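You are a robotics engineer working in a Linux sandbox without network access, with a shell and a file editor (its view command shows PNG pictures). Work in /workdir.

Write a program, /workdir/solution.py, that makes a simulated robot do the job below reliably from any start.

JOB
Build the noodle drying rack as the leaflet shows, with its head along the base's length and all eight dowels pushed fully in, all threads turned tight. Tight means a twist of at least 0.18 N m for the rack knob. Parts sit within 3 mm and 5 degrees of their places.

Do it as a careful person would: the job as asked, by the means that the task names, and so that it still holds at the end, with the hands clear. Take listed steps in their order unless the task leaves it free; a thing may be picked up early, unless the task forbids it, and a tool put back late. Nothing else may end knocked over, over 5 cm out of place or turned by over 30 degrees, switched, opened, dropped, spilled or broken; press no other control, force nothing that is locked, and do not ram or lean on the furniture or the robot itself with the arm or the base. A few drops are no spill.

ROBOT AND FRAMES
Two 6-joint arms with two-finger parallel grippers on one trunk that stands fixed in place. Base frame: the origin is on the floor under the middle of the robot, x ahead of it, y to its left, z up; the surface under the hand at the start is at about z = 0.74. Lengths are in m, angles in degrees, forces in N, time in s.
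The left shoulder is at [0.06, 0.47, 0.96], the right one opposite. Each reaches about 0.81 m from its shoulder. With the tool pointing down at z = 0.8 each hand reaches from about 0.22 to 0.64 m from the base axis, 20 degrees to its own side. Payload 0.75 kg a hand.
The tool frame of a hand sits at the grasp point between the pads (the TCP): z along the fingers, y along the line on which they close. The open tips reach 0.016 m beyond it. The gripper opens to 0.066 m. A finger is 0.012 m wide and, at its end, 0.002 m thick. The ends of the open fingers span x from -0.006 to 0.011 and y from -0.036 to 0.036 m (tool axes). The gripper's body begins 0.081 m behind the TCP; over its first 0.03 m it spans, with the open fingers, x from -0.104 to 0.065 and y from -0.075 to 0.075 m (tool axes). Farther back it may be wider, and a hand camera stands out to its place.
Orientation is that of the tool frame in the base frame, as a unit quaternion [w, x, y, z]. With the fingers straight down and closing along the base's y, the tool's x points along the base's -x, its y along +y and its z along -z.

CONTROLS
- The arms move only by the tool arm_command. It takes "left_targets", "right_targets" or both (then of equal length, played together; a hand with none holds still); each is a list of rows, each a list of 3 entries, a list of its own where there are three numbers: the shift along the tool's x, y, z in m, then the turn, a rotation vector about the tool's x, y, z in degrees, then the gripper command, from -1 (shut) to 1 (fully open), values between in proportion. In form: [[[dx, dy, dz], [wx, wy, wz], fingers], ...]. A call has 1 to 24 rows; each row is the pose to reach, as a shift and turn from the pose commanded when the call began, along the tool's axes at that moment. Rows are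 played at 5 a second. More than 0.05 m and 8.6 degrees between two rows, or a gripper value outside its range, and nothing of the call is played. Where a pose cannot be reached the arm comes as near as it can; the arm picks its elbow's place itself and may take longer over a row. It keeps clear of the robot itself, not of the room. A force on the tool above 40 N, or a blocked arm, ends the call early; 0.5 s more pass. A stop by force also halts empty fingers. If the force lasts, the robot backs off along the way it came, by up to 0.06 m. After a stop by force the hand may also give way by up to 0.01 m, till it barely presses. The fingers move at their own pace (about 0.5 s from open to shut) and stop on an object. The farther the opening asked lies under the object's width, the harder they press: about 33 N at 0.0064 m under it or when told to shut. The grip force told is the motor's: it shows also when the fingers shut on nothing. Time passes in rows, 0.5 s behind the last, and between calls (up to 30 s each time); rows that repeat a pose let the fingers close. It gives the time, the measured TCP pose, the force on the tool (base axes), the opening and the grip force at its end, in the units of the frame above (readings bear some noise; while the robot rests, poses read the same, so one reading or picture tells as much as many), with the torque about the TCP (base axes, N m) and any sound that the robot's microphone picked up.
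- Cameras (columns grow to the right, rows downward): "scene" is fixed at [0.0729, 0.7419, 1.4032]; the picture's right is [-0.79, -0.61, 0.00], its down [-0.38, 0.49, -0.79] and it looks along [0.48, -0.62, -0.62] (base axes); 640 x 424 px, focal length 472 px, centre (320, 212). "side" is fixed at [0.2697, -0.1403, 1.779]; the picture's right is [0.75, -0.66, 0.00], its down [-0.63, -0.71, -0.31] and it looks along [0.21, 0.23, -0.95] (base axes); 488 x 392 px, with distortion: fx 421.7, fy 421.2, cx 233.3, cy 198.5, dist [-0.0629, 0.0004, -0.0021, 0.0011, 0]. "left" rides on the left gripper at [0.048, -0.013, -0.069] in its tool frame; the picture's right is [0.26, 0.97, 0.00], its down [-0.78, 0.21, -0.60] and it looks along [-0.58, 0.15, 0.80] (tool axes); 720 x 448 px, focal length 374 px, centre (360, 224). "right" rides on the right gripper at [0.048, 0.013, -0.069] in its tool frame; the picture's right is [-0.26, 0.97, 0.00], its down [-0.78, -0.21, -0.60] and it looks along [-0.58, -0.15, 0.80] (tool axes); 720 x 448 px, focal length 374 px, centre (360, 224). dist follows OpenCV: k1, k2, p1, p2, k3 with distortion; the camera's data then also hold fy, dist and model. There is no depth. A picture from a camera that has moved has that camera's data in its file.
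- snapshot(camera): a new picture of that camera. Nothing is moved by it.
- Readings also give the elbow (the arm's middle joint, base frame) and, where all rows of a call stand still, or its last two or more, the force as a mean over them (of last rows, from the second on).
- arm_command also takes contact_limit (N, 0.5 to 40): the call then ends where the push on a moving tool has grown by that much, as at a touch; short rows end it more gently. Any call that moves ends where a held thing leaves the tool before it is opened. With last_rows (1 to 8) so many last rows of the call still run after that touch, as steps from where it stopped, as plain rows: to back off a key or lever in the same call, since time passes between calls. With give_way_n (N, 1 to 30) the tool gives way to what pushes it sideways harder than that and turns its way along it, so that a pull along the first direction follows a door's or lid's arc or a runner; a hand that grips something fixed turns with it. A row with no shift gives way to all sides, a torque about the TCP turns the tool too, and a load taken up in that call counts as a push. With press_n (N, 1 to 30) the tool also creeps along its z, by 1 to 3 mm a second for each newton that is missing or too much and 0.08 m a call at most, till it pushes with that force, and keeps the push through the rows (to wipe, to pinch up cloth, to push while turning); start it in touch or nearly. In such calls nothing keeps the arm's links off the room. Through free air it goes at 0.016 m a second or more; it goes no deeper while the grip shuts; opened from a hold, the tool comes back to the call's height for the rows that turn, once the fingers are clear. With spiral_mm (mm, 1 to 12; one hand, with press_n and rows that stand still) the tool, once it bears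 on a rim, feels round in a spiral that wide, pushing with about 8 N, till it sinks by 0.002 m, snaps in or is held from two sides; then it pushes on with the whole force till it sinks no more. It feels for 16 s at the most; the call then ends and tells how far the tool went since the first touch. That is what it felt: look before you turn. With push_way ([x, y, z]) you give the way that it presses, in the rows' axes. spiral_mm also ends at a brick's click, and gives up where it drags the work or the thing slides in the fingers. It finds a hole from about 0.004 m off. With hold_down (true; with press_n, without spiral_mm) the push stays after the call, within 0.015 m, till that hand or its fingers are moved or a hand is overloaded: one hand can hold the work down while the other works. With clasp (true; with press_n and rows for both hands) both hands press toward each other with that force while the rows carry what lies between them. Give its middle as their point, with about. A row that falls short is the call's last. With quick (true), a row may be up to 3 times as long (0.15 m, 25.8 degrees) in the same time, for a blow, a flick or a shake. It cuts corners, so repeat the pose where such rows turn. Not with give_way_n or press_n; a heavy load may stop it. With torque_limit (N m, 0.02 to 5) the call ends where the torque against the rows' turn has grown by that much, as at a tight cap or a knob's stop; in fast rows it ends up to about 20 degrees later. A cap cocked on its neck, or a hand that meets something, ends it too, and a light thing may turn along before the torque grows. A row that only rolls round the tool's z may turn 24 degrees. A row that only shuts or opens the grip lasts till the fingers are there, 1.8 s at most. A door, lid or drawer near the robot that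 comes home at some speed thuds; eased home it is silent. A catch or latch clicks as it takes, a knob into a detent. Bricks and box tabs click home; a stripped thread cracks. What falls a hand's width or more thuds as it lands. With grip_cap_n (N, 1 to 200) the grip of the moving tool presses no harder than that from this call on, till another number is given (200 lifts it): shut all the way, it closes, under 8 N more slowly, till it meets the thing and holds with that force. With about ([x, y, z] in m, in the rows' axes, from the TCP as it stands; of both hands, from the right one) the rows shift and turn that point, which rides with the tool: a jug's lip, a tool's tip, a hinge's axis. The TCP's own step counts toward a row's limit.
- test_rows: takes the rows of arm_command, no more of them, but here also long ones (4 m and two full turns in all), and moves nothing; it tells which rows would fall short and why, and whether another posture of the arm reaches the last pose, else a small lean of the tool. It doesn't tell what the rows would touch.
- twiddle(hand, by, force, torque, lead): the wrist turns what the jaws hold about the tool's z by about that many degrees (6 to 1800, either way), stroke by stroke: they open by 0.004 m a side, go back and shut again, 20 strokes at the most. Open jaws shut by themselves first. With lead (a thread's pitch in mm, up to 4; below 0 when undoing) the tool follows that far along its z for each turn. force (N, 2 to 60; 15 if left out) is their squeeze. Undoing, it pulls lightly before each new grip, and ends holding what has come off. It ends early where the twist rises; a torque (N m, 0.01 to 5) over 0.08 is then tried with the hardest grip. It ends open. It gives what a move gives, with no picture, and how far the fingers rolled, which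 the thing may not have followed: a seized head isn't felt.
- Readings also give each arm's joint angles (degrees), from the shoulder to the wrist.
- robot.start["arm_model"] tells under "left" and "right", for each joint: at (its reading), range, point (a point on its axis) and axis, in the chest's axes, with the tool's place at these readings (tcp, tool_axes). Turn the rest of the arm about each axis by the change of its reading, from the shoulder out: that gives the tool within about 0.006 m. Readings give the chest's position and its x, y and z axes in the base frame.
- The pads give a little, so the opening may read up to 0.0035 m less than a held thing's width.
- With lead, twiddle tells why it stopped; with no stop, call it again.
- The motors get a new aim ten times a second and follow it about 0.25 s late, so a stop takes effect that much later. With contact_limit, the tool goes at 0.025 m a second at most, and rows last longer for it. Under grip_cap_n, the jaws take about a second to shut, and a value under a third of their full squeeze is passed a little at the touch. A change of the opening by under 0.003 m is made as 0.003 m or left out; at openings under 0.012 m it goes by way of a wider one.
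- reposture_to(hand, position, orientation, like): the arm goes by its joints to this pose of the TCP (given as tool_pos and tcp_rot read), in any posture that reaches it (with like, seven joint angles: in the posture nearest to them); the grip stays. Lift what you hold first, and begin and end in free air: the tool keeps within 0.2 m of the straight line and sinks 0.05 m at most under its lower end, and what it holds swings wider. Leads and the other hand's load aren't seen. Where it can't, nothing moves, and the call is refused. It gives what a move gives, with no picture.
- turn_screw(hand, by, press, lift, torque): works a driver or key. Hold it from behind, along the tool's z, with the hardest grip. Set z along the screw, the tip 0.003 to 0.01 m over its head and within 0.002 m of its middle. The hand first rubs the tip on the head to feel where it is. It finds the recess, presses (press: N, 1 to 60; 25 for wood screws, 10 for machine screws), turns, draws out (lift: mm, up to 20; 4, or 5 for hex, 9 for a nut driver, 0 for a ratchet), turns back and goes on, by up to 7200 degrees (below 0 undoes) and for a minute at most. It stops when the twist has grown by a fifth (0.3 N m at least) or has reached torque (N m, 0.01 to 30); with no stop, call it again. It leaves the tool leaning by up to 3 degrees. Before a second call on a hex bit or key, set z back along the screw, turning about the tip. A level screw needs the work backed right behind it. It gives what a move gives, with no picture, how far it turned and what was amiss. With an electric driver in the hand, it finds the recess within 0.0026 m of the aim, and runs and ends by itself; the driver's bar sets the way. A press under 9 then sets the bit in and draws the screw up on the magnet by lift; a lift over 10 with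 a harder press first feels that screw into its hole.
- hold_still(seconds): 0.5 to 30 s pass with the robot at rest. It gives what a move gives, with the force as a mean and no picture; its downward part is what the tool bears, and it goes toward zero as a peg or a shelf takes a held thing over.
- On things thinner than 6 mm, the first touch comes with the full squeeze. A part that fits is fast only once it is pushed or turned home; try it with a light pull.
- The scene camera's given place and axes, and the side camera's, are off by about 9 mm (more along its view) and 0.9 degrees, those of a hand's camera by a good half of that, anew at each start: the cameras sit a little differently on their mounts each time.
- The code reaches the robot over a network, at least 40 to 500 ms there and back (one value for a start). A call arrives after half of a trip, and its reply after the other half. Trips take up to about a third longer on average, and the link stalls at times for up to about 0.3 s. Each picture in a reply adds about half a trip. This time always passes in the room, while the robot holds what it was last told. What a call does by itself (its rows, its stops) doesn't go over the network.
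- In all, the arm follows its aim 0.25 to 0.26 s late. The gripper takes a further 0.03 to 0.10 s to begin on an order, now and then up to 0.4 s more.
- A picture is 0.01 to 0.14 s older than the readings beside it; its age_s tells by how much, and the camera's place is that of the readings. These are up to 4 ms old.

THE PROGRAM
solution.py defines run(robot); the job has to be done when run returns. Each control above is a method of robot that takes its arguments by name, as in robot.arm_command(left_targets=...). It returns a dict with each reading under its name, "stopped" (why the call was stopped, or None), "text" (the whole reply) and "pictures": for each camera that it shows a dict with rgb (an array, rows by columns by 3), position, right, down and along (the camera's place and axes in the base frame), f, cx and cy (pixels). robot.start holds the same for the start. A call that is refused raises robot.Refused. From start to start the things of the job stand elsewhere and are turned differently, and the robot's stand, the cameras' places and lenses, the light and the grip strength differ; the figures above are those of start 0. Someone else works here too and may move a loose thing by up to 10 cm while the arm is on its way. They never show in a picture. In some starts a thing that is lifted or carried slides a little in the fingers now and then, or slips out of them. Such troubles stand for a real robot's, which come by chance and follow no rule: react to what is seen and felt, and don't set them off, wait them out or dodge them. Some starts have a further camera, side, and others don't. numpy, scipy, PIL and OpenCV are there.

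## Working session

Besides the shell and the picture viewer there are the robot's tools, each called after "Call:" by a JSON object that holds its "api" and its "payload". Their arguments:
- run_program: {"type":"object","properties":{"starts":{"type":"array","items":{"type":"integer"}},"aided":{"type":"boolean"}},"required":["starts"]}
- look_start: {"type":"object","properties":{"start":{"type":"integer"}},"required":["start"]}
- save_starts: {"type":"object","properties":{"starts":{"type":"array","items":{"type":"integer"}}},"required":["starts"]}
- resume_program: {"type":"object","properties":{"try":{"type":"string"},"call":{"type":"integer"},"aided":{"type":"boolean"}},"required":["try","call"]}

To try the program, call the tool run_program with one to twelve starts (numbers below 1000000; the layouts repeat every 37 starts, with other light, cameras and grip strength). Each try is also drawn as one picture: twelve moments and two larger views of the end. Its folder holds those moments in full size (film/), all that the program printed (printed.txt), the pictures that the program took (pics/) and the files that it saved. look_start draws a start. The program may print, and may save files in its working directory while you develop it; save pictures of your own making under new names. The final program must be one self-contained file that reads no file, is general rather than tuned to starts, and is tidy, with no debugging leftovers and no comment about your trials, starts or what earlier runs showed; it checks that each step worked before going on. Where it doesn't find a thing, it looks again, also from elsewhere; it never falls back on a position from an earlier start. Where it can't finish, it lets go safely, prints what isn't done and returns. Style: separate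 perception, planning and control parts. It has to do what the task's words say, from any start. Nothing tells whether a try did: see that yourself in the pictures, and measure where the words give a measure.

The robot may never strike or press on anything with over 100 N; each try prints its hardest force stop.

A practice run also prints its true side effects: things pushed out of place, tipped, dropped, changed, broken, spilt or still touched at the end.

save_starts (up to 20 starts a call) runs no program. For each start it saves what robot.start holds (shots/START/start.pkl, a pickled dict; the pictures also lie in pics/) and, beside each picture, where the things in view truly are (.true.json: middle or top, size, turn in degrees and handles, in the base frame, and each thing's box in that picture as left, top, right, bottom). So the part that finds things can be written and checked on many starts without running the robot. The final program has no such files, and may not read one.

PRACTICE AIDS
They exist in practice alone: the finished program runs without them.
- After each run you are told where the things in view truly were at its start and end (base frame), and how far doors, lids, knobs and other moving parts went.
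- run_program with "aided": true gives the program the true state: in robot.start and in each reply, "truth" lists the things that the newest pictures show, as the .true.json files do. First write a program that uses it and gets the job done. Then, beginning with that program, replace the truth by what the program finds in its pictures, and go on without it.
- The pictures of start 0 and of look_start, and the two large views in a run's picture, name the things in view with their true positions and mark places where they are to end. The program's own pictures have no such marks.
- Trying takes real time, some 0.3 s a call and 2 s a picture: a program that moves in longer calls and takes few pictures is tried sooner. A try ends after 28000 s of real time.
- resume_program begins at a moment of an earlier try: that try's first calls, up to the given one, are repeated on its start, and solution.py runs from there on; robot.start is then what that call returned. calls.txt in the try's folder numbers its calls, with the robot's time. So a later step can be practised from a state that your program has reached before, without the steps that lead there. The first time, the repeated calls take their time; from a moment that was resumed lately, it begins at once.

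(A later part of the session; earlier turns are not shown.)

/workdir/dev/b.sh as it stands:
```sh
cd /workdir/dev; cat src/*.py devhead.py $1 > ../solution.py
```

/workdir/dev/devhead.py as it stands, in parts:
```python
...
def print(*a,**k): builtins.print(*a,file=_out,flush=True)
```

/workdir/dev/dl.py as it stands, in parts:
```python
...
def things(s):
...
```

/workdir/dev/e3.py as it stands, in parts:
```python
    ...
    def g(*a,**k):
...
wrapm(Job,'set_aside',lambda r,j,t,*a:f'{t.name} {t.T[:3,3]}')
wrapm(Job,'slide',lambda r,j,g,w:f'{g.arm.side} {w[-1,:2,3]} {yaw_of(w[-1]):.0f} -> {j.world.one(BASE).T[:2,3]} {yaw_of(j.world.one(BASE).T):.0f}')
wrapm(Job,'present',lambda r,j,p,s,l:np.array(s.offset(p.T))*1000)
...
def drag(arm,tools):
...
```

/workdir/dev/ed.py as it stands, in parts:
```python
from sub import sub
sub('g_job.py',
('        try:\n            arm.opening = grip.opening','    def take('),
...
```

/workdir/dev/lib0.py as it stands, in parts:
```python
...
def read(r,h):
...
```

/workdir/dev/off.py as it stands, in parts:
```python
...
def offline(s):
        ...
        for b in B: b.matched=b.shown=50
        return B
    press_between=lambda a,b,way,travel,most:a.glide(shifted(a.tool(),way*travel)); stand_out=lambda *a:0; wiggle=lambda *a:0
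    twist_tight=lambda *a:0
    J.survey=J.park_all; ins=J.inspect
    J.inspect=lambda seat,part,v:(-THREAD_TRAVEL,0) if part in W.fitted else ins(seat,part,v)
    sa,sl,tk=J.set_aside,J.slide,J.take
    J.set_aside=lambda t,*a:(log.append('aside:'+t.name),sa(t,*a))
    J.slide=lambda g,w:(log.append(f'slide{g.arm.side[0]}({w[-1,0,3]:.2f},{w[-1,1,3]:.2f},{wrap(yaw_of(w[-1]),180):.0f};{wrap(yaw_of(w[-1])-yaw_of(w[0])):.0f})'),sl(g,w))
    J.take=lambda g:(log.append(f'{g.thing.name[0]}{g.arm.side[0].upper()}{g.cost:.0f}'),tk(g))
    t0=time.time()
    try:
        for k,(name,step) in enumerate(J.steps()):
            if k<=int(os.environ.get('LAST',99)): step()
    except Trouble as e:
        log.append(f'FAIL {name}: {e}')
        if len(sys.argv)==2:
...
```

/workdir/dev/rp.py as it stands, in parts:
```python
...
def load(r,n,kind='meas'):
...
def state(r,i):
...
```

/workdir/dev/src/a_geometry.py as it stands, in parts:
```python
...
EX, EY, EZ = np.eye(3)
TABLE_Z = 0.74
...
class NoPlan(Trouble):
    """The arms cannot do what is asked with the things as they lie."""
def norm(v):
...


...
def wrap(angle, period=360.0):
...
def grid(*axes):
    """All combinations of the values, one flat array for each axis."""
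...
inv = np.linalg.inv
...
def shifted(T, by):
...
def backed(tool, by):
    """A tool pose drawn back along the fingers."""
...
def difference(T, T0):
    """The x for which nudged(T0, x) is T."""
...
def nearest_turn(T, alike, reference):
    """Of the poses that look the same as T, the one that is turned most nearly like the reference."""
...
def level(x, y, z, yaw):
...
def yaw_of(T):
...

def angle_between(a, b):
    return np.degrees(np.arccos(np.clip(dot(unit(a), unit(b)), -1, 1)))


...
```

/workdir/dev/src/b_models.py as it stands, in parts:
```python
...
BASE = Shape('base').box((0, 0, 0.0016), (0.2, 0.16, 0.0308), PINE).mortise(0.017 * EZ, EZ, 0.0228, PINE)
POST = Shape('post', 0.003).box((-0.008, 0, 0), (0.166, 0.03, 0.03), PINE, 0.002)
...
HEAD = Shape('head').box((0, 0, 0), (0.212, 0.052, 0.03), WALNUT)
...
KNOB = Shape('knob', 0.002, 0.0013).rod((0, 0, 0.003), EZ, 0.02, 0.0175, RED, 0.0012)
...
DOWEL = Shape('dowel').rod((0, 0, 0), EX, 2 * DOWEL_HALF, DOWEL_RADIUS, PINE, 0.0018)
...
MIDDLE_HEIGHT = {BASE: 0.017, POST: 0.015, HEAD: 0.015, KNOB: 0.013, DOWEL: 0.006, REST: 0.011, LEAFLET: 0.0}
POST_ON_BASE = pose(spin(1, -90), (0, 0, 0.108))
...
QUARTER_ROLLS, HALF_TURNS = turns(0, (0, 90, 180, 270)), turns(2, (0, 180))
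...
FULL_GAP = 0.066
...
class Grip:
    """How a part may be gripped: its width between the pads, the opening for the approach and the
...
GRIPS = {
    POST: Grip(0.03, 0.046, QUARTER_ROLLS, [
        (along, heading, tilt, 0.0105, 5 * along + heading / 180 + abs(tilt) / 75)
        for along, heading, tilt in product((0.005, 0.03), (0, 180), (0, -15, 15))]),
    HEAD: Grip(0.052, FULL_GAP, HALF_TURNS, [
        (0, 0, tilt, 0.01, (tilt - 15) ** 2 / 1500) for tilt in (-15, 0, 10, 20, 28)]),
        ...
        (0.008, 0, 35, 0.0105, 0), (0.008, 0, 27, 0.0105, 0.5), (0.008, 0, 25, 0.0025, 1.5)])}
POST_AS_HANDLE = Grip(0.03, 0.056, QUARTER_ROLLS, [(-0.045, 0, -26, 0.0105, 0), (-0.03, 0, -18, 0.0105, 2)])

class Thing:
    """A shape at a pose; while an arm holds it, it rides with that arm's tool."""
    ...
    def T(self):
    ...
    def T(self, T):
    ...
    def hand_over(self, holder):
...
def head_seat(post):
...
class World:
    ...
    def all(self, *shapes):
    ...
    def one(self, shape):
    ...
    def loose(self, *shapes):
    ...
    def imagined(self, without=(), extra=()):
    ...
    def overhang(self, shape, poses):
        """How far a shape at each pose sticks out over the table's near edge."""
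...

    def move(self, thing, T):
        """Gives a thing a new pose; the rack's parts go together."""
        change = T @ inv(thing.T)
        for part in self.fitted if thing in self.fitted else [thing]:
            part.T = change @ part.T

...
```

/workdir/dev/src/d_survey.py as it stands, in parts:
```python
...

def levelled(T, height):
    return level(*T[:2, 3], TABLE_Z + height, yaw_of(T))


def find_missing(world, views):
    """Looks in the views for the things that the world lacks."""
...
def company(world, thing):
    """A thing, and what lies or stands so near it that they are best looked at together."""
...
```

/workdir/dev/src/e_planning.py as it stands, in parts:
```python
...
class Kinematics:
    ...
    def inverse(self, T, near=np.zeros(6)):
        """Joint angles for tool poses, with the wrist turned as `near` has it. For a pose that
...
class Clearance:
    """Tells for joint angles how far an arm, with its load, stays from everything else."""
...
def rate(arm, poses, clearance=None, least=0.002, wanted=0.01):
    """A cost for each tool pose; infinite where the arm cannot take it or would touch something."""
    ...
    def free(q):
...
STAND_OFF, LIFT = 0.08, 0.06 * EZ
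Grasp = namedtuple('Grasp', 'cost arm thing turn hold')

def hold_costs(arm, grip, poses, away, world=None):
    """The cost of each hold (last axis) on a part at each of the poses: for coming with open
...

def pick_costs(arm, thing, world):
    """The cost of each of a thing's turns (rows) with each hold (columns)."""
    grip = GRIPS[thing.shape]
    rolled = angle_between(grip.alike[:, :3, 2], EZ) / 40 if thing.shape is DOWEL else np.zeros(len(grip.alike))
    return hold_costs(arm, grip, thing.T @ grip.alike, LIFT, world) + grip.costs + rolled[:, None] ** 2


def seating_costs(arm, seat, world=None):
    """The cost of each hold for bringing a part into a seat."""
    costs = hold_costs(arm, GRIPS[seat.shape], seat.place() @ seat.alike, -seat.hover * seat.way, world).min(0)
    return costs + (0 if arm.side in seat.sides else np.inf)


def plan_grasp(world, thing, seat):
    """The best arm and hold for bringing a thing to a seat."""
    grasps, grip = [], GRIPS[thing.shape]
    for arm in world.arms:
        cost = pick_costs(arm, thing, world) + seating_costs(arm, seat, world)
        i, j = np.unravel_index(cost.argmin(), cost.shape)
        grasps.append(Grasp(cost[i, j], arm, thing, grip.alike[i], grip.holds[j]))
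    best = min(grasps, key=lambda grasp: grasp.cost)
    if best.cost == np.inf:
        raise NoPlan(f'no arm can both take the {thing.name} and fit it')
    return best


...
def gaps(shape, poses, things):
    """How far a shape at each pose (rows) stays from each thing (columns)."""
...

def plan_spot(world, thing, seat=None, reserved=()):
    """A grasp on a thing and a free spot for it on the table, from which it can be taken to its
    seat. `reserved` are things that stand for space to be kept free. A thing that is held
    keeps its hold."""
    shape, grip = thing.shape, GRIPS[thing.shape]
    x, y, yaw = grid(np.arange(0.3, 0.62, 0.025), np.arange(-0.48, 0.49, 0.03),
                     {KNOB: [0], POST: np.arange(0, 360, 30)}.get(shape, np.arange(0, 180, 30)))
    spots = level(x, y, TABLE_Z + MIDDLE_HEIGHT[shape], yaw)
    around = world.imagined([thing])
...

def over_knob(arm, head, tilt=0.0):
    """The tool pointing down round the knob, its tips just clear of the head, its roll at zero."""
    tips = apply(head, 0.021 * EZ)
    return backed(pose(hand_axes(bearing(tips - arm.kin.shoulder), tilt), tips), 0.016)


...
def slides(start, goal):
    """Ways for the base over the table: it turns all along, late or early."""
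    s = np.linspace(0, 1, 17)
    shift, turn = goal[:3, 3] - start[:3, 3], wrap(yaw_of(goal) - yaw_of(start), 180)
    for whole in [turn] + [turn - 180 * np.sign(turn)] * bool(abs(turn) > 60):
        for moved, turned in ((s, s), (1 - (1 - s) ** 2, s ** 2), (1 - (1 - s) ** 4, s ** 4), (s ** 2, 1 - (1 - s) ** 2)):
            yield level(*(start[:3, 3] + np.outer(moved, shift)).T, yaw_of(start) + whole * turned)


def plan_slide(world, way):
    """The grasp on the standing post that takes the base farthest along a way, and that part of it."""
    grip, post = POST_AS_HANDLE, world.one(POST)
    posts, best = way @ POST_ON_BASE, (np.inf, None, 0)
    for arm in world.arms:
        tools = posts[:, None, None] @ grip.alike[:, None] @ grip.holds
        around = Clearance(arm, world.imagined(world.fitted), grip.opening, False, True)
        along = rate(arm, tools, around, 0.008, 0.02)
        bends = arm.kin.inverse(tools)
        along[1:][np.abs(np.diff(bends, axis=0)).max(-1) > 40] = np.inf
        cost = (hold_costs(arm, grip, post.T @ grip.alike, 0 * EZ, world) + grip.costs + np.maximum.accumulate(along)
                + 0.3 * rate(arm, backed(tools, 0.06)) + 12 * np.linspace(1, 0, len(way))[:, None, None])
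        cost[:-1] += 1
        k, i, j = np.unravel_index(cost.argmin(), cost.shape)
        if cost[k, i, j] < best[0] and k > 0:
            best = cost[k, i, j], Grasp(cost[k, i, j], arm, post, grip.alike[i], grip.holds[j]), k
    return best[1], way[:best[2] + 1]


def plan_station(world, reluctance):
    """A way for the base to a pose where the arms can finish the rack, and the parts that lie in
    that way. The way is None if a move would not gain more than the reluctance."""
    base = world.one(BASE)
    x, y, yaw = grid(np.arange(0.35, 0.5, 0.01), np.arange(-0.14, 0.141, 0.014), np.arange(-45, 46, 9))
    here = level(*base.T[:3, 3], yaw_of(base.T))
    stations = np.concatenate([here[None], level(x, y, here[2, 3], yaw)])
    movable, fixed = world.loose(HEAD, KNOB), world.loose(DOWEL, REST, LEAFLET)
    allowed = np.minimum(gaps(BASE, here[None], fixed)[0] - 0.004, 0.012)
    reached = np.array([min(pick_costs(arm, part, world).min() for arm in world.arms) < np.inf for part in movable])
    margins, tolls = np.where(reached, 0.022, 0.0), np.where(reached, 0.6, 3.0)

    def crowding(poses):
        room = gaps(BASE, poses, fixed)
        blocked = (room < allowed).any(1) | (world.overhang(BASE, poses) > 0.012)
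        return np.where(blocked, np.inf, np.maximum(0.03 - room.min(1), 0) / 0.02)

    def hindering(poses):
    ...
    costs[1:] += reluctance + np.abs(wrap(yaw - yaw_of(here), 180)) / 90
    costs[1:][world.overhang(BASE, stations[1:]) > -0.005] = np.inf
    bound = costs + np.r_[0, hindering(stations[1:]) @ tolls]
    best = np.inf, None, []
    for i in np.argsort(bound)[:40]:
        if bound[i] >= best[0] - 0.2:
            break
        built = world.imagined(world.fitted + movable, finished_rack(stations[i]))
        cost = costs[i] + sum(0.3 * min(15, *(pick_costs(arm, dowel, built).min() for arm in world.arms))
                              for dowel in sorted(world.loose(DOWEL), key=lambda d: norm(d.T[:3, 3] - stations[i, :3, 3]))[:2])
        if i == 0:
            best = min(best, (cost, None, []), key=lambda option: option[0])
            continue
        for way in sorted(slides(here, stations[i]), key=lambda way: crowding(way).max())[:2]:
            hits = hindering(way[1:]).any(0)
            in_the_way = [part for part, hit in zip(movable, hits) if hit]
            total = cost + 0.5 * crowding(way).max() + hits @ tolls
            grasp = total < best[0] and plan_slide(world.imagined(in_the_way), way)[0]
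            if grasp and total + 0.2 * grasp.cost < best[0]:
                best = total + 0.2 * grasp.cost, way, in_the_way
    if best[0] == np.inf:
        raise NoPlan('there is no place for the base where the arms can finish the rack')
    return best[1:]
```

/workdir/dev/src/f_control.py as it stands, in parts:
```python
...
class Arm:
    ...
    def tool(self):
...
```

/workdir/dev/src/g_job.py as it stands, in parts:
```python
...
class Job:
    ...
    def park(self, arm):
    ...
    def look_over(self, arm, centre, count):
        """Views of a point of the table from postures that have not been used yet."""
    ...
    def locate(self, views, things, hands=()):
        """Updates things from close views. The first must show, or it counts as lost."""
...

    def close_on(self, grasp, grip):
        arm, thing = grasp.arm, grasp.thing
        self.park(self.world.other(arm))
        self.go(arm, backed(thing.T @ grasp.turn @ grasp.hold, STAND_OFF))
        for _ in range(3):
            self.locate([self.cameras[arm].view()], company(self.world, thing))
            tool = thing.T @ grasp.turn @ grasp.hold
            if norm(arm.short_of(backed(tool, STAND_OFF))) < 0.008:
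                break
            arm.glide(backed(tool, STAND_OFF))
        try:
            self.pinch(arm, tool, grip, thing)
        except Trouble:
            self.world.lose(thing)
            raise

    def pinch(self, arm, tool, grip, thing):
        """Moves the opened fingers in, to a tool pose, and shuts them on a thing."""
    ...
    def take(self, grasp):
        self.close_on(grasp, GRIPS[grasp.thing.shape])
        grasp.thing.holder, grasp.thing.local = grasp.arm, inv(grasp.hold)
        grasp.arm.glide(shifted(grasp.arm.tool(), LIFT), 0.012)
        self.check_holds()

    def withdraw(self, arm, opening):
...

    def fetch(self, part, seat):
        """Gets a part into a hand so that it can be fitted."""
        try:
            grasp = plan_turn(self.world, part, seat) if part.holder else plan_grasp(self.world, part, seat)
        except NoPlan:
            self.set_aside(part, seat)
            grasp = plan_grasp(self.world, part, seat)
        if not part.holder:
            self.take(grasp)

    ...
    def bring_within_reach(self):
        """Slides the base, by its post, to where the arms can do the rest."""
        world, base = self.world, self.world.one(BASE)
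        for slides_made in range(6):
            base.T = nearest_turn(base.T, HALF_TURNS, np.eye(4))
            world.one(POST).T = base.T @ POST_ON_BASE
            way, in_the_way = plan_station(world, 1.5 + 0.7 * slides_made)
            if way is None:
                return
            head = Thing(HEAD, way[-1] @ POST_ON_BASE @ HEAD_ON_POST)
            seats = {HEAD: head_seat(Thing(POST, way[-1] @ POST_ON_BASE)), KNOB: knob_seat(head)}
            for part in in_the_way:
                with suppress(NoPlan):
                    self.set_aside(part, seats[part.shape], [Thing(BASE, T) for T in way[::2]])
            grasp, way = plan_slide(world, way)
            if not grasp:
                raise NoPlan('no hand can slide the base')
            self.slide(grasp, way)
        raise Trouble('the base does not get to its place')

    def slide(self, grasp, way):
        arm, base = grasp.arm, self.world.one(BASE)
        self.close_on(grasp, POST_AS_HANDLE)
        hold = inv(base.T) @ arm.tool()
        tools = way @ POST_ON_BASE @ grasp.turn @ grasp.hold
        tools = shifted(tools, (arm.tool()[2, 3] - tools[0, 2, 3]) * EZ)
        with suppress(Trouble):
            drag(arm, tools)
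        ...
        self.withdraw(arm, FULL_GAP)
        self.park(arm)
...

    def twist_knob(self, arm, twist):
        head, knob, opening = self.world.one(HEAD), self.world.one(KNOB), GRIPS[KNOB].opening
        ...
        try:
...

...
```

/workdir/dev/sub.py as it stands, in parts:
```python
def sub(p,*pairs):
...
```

View /workdir/v/m.jpg

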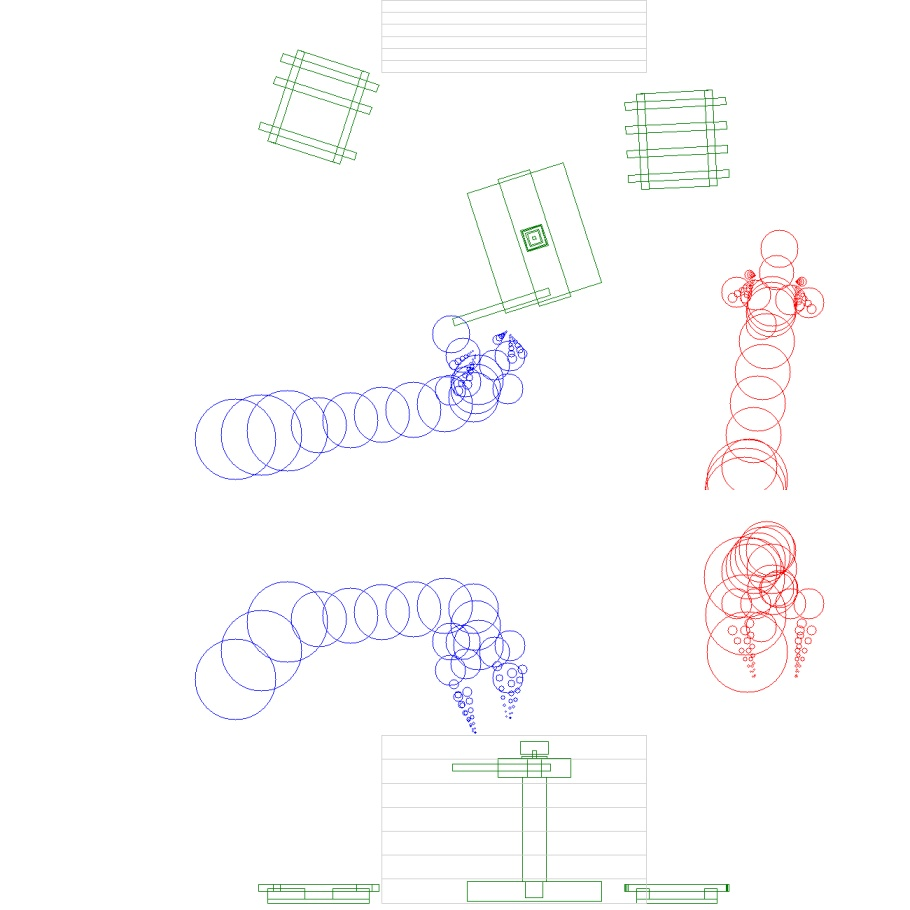

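```bash
cd /workdir/dev; export OMP_NUM_THREADS=1; cp -r src old/src_038; python - <<'E'
from sub import sub
sub('b_models.py',
'''POST_AS_HANDLE = Grip(''','''ROUGH_HOLDS = {POST: product((-0.07, -0.035, 0.005, 0.06), (0, 180), (0, 25, 45), [0.008]),
               HEAD: product((-0.088, -0.065, -0.04, 0.04), [0], (0, 25, 45, 55), [0.004]),
               KNOB: product([0], [0], (45, 55), [0.007]),
               DOWEL: product((-0.066, -0.03, 0.008), [0], (0, 25, 45, 55), [0.0035])}
ROUGH_GRIPS = {shape: Grip(grip.width, grip.opening, grip.alike, [(*hold, 0) for hold in ROUGH_HOLDS[shape]])
               for shape, grip in GRIPS.items()}
POST_AS_HANDLE = Grip(''',
('    def move(self, thing, T):',None),
'''    def group(self, thing):
        """A thing and what goes with it: the rack's parts go together."""
        return self.fitted if thing in self.fitted else [thing]

    def move(self, thing, T):
        change = T @ inv(thing.T)
        for part in self.group(thing):
            part.T = change @ part.T

    def lose(self, thing):
        """Notes that a thing is no longer where it was."""
        if thing.holder:
            thing.hand_over(None)
            thing.T = levelled(thing.T, MIDDLE_HEIGHT[thing.shape])
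        self.lost += self.group(thing)

    def place(self, shape, T):
        """Notes that a thing of this shape has been found."""
        lost = [thing for thing in self.all(shape) if thing in self.lost]
        if not lost:
            self.things.append(Thing(shape, T))
            return
        thing = min(lost, key=lambda thing: norm(thing.T[:3, 3] - T[:3, 3]))
        self.move(thing, nearest_turn(T, HALF_TURNS, thing.T) if shape is BASE else T)
        self.lost = [other for other in self.lost if other not in self.group(thing)]


''')
sub('d_survey.py','''def levelled(T, height):
    return level(*T[:2, 3], TABLE_Z + height, yaw_of(T))


''','')
sub('a_geometry.py','def angle_between','''def levelled(T, height):
    return level(*T[:2, 3], TABLE_Z + height, yaw_of(T))


def angle_between''')
sub('e_planning.py',
"'cost arm thing turn hold'","'cost arm thing grip turn hold'",
('def pick_costs','def seating_costs'),
'''def pick_costs(arm, thing, world, grips=GRIPS):
    """The cost of each of a thing's turns (rows) with each hold (columns)."""
    grip = grips[thing.shape]
    rolled = angle_between(grip.alike[:, :3, 2], EZ) / 40 if thing.shape is DOWEL else np.zeros(len(grip.alike))
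    return hold_costs(arm, grip, thing.T @ grip.alike, LIFT, world) + grip.costs + rolled[:, None] ** 2


def least_pick_cost(world, thing):
    return min(pick_costs(arm, thing, world).min() for arm in world.arms)


''',
"Grasp(cost[i, j], arm, thing, grip.alike[i]","Grasp(cost[i, j], arm, thing, grip, grip.alike[i]",
('def plan_spot','def over_knob'),
'''def upright_turns(grip):
    return grip.alike[grip.alike[:, 2, 2] > 0.999]


def rate_spots(world, thing, spots, seat, reserved=()):
    """Those of some poses on the table that are free for a thing, each with a cost for the lack of
    room and for taking the thing on to its seat. `reserved` stand for space to be kept free."""
    grip = GRIPS[thing.shape]
    room = gaps(thing.shape, spots, world.imagined([thing], reserved).things).min(1)
    usable = (room > 0.02) & (world.overhang(thing.shape, spots) < -0.01)
    spots, cost = spots[usable], np.maximum(0.06 - room[usable], 0) / 0.02
    if seat:
        cost += np.min([(hold_costs(arm, grip, spots[:, None] @ upright_turns(grip), LIFT).min(1)
                         + grip.costs + seating_costs(arm, seat)).min(1) for arm in world.arms], 0)
    return spots, cost


def plan_spot(world, thing, seat=None, reserved=()):
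    """A grasp on a thing and a free spot for it on the table, from which it can be taken to its
    seat. A thing that is held keeps its hold; a light one may be taken by a rough hold."""
    shape = thing.shape
    grips = ROUGH_GRIPS if shape is not HEAD and least_pick_cost(world, thing) == np.inf else GRIPS
    grip, upright = grips[shape], upright_turns(grips[shape])
    x, y, yaw = grid(np.arange(0.3, 0.62, 0.025), np.arange(-0.48, 0.49, 0.03),
                     {KNOB: [0], POST: np.arange(0, 360, 30)}.get(shape, np.arange(0, 180, 30)))
    spots, onward = rate_spots(world, thing, level(x, y, TABLE_Z + MIDDLE_HEIGHT[shape], yaw), seat, reserved)
    onward += norm(spots[:, :2, 3] - thing.T[:2, 3])
    options = []
    for arm in [thing.holder] if thing.holder else world.arms:
        if thing.holder:
            picking, holds = np.zeros((1, 1)), inv(thing.local)[None]
            placing = rate(arm, spots[:, None, None] @ upright[:, None] @ holds)
        else:
            picking, holds = pick_costs(arm, thing, world, grips), grip.holds
            placing = hold_costs(arm, grip, spots[:, None] @ upright, LIFT)
        cost = onward[:, None, None] + placing + picking.min(0)
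        for i, k, j in zip(*np.unravel_index(np.argsort(cost, None)[:200], cost.shape)):
            options.append((Grasp(cost[i, k, j], arm, thing, grip, grip.alike[picking[:, j].argmin()], holds[j]),
                            spots[i] @ upright[k]))
    clearances = {arm: Clearance(arm, world.imagined([thing]), grip.opening, False, True) for arm in world.arms}
    for grasp, spot in sorted(options, key=lambda option: option[0].cost):
        tools = np.array([spot @ grasp.hold, backed(spot @ grasp.hold, STAND_OFF)])
        if np.isfinite(grasp.cost + rate(grasp.arm, tools, clearances[grasp.arm], 0.001).sum()):
            return grasp, spot
    raise NoPlan(f'the {thing.name} cannot be taken to a free spot')


''',
'"""Ways for the base over the table:','"""Ways for a thing over the table:',
('def plan_slide','def plan_station'),
'''def plan_slide(world, handle, grip, way):
    """The grasp on a handle that takes it farthest along a way, and that part of the way."""
    best = np.inf, None, 0
    for arm in world.arms:
        tools = way[:, None, None] @ grip.alike[:, None] @ grip.holds
        around = Clearance(arm, world.imagined(world.group(handle)), grip.opening, False, True)
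        along = rate(arm, tools, around, 0.008, 0.02)
        along[1:][np.abs(np.diff(arm.kin.inverse(tools), axis=0)).max(-1) > 40] = np.inf
        cost = (hold_costs(arm, grip, handle.T @ grip.alike, 0 * EZ, world) + grip.costs + np.maximum.accumulate(along)
                + 0.3 * rate(arm, backed(tools, 0.06)) + 12 * np.linspace(1, 0, len(way))[:, None, None])
        cost[:-1] += 1
        k, i, j = np.unravel_index(cost.argmin(), cost.shape)
        if cost[k, i, j] < best[0] and k > 0:
            best = cost[k, i, j], Grasp(cost[k, i, j], arm, handle, grip, grip.alike[i], grip.holds[j]), k
    return best[1], way[:best[2] + 1]


def plan_base_slide(world, way):
    return plan_slide(world, world.one(POST), POST_AS_HANDLE, way @ POST_ON_BASE)


def plan_pull(world, thing, seat):
    """For a thing that no hand can lift where it lies: a rough grasp, and a way over the table to
    where one can."""
    around, steps = world.imagined([thing]), np.arange(-0.18, 0.181, 0.02)
    x, y, yaw = grid(thing.T[0, 3] + steps, thing.T[1, 3] + steps, yaw_of(thing.T) + np.arange(-60, 61, 15))
    goals, cost = rate_spots(world, thing, level(x, y, thing.T[2, 3], yaw), seat)
    cost += norm(difference(goals, thing.T) / np.repeat((0.06, 30), 3))
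    allowed = np.minimum(gaps(thing.shape, thing.T[None], around.things)[0] - 0.002, 0.006)
    for goal in goals[np.argsort(cost)[:150]]:
        ways = [way for way in slides(thing.T, goal) if (gaps(thing.shape, way, around.things) > allowed).all()]
        there = Thing(thing.shape, goal)
        if ways and least_pick_cost(around.imagined(extra=[there]), there) < np.inf:
            grasp, way = plan_slide(world, thing, ROUGH_GRIPS[thing.shape], ways[0])
            if len(way) == len(ways[0]):
                return grasp, way
    raise NoPlan(f'no hand can get at the {thing.name}')


''',
"np.array([min(pick_costs(arm, part, world).min() for arm in world.arms) < np.inf for part in movable])",
"np.array([least_pick_cost(world, part) < np.inf for part in movable])",
('        cost = costs[i] + sum(0.3','        if i == 0'),
'''        nearest = sorted(world.loose(DOWEL), key=lambda dowel: norm(dowel.T[:3, 3] - stations[i, :3, 3]))[:2]
        cost = costs[i] + sum(0.3 * min(15, least_pick_cost(built, dowel)) for dowel in nearest)
''',
"plan_slide(world.imagined(in_the_way), way)[0]","plan_base_slide(world.imagined(in_the_way), way)[0]")
sub('g_job.py',
'''    def close_on(self, grasp, grip):
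        arm, thing = grasp.arm, grasp.thing''','''    def close_on(self, grasp):
        arm, thing = grasp.arm, grasp.thing''',
"self.pinch(arm, tool, grip, thing)","self.pinch(arm, tool, grasp.grip, thing)",
"self.close_on(grasp, GRIPS[grasp.thing.shape])","self.close_on(grasp)",
'''        """Gets a part into a hand so that it can be fitted."""
''','''        """Gets a part into a hand so that it can be fitted."""
        if part.shape is HEAD and not part.holder and least_pick_cost(self.world, part) == np.inf:
            self.slide(part, *plan_pull(self.world, part, seat))
''',
"grasp, way = plan_slide(world, way)","grasp, way = plan_base_slide(world, way)",
"self.slide(grasp, way)","self.slide(base, grasp, way)",
('    def slide(self','    def twist_knob'),'',
'    def fetch(self','''    def slide(self, thing, grasp, way):
        """Moves a thing over the table by taking the part that is grasped along a way."""
        world, arm, height = self.world, grasp.arm, MIDDLE_HEIGHT[thing.shape]
        self.close_on(grasp)
        hold, tools = inv(thing.T) @ arm.tool(), way @ grasp.turn @ grasp.hold
        with suppress(Trouble):
            drag(arm, shifted(tools, (arm.tool()[2, 3] - tools[0, 2, 3]) * EZ))
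        world.move(thing, levelled(arm.tool() @ inv(hold), height))
        self.withdraw(arm, FULL_GAP)
        self.park(arm)
        self.locate(self.look_over(arm, thing.T[:3, 3], 2), company(world, thing))
        world.move(thing, levelled(thing.T, height))

    def fetch(self''')
s=open('off.py').read()
s=s.replace("J.slide=lambda g,w:(log.append(f'slide{g.arm.side[0]}({w[-1,0,3]:.2f},{w[-1,1,3]:.2f},{wrap(yaw_of(w[-1]),180):.0f};{wrap(yaw_of(w[-1])-yaw_of(w[0])):.0f})'),sl(g,w))",
"J.slide=lambda t,g,w:(sl(t,g,w),log.append(f'slide{t.name[0]}{g.arm.side[0].upper()}({w[-1,0,3]:.2f},{w[-1,1,3]:.2f},{wrap(yaw_of(t.T),180):.0f})'))")
open('off.py','w').write(s)
s=open('e3.py').read()
s=s.replace("lambda r,j,g,w:f'{g.arm.side} {w[-1,:2,3]} {yaw_of(w[-1]):.0f} -> {j.world.one(BASE).T[:2,3]} {yaw_of(j.world.one(BASE).T):.0f}'","lambda r,j,t,g,w:f'{t.name} {g.arm.side} {w[-1,:2,3]} -> {t.T[:2,3]} {yaw_of(t.T):.0f}'")
open('e3.py','w').write(s)
E
python off.py 24 25 15; python - <<'E'
from rp import *
W=load('33:17',166,'find')[0]; W.fitted=[W.one(BASE),W.one(POST)]
t=time.time(); g,w=plan_pull(W,W.one(HEAD),head_seat(W.one(POST))); print(g.cost,g.arm.side,w[[0,-1],:3,3],yaw_of(w[[0,-1]]),g.hold[:3,3],time.time()-t)
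W=state('33:24',4)
t=time.time(); g,w=plan_pull(W,W.one(HEAD),head_seat(W.one(POST))); print(g.cost,g.arm.side,w[[0,-1],:3,3],yaw_of(w[[0,-1]]),g.hold[:3,3],time.time()-t)
E
```

```text
24 pL1 slidebR(0.37,-0.06,18) slidehL(0.54,-0.05,86) hR2 kL1 dL1 dL0 dL1 dL0 dR1 dR1 dR0 dR1 [234, 2714] 10s
25 pL1 slidebR(0.40,-0.13,18) hR1 kR1 dL2 aside:dowel dL2 dL3 dL0 dL2 dR1 dR0 dR1 dR0 [228, 2553] 5s
15 pL1 aside:head hR1 slidebR(0.44,-0.10,-5) slidebR(0.44,-0.10,9) hR1 kR3 dL1 dL0 dL1 dL1 dR0 dR1 dR1 dR0 [243, 2746] 5s
1.8515289247746516 right [[ 0.4   -0.302  0.755]
 [ 0.32  -0.322  0.755]] [49.381 64.381] [-0.037 -0.     0.012] 0.20140695571899414
4.592571887726055 left [[ 0.602 -0.03   0.755]
 [ 0.542 -0.05   0.755]] [100.894  85.894] [-0.094 -0.     0.011] 1.7036147117614746
```

```bash
cd /workdir/dev; export OMP_NUM_THREADS=1; (SEED=1 python off.py > o1.txt 2>&1 &  SEED=2 python off.py > o2.txt 2>&1; wait); grep -hE "FAIL|slideh|aside:(post|dowel)|Error|[RL][5-9] |[RL][0-9][0-9]" o1.txt o2.txt; wc -l o1.txt o2.txt
```

```text
20 [head 0.37 -0.13 -54] pL5 aside:head hR1 slidebR(0.39,-0.11,9) hR1 kR0 dL1 dL0 dL1 dL0 dR0 dR1 dR1 dR0 [228, 2601] 9s
24 [head 0.55 -0.03 -89] pL1 slidebR(0.37,-0.06,18) slidehR(0.57,-0.13,-89) hR2 kL1 dL1 dL0 dL1 dL0 dR1 dR1 dR0 dR1 [232, 2692] 8s
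25 [post 0.42 0.24 -136] pL1 slidebR(0.40,-0.13,18) hR1 kR1 dL2 aside:dowel dL2 dL3 dL0 dL2 dR1 dR0 dR1 dR0 [228, 2560] 6s
26 [base 0.43 0.08 -54] pL1 slidebL(0.39,0.11,-27) aside:head hR5 hL4 kL0 dL1 dL0 dL1 dL0 dR0 dR0 dR1 dR0 [230, 2569] 7s
30 [head 0.40 -0.31 -127] pR6 aside:knob kR0 slidebR(0.38,-0.07,47) slidebR(0.39,-0.11,27) hR1 kR0 dL1 dL0 dL1 dL0 dR0 dR1 dR0 dR0 [243, 2782] 8s
12 [post 0.36 0.25 -68] pL1 aside:knob kL0 slidebL(0.40,0.13,6) slidebL(0.39,0.07,-0) aside:head hR5 hL4 kL1 dL1 dL1 dL0 dL0 dR0 dR0 dR1 dR0 [256, 2944] 7s
20 [head 0.33 -0.18 -87] pL5 aside:head hR1 slidebR(0.39,-0.11,9) hR1 kR0 dL1 dL0 dL1 dL0 dR0 dR1 dR1 dR0 [228, 2593] 9s
24 [post 0.36 0.26 -133] pL1 slidebR(0.37,-0.06,18) slidehL(0.54,-0.05,86) hR2 kL1 dL1 dL0 dL1 dL0 dR1 dR1 dR0 dR1 [234, 2721] 9s
25 [knob 0.28 0.17 67] pL1 slidebR(0.40,-0.13,18) hR1 kR2 dL2 aside:dowel dL2 dL3 dL0 dL2 dR1 dR0 dR1 dR0 [228, 2547] 6s
26 [post 0.37 0.30 -134] pL1 slidebL(0.41,0.10,-18) aside:head hR5 hL4 kL1 dL1 dL0 dL1 dL0 dR0 dR0 dR1 dR0 [230, 2598] 8s
27 [knob 0.54 -0.26 111] pL5 aside:head hR1 slidebR(0.39,-0.14,27) hR1 kR0 dL1 dL1 dL0 dL0 dR0 dR1 dR1 dR0 [228, 2575] 8s
30 [head 0.38 -0.29 -149] pR6 aside:knob kR0 slidebR(0.38,-0.07,47) slidebR(0.39,-0.11,27) hR1 kR0 dL1 dL0 dL1 dL0 dR0 dR1 dR0 dR0 [243, 2788] 8s
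  37 o1.txt
  37 o2.txt
  74 total
```

```bash
cd /workdir/dev; echo 'dict()' > cfg.txt; sh b.sh e3.py; python -m pyflakes ../solution.py 2>/dev/null | head
```

```text
(no output)
```

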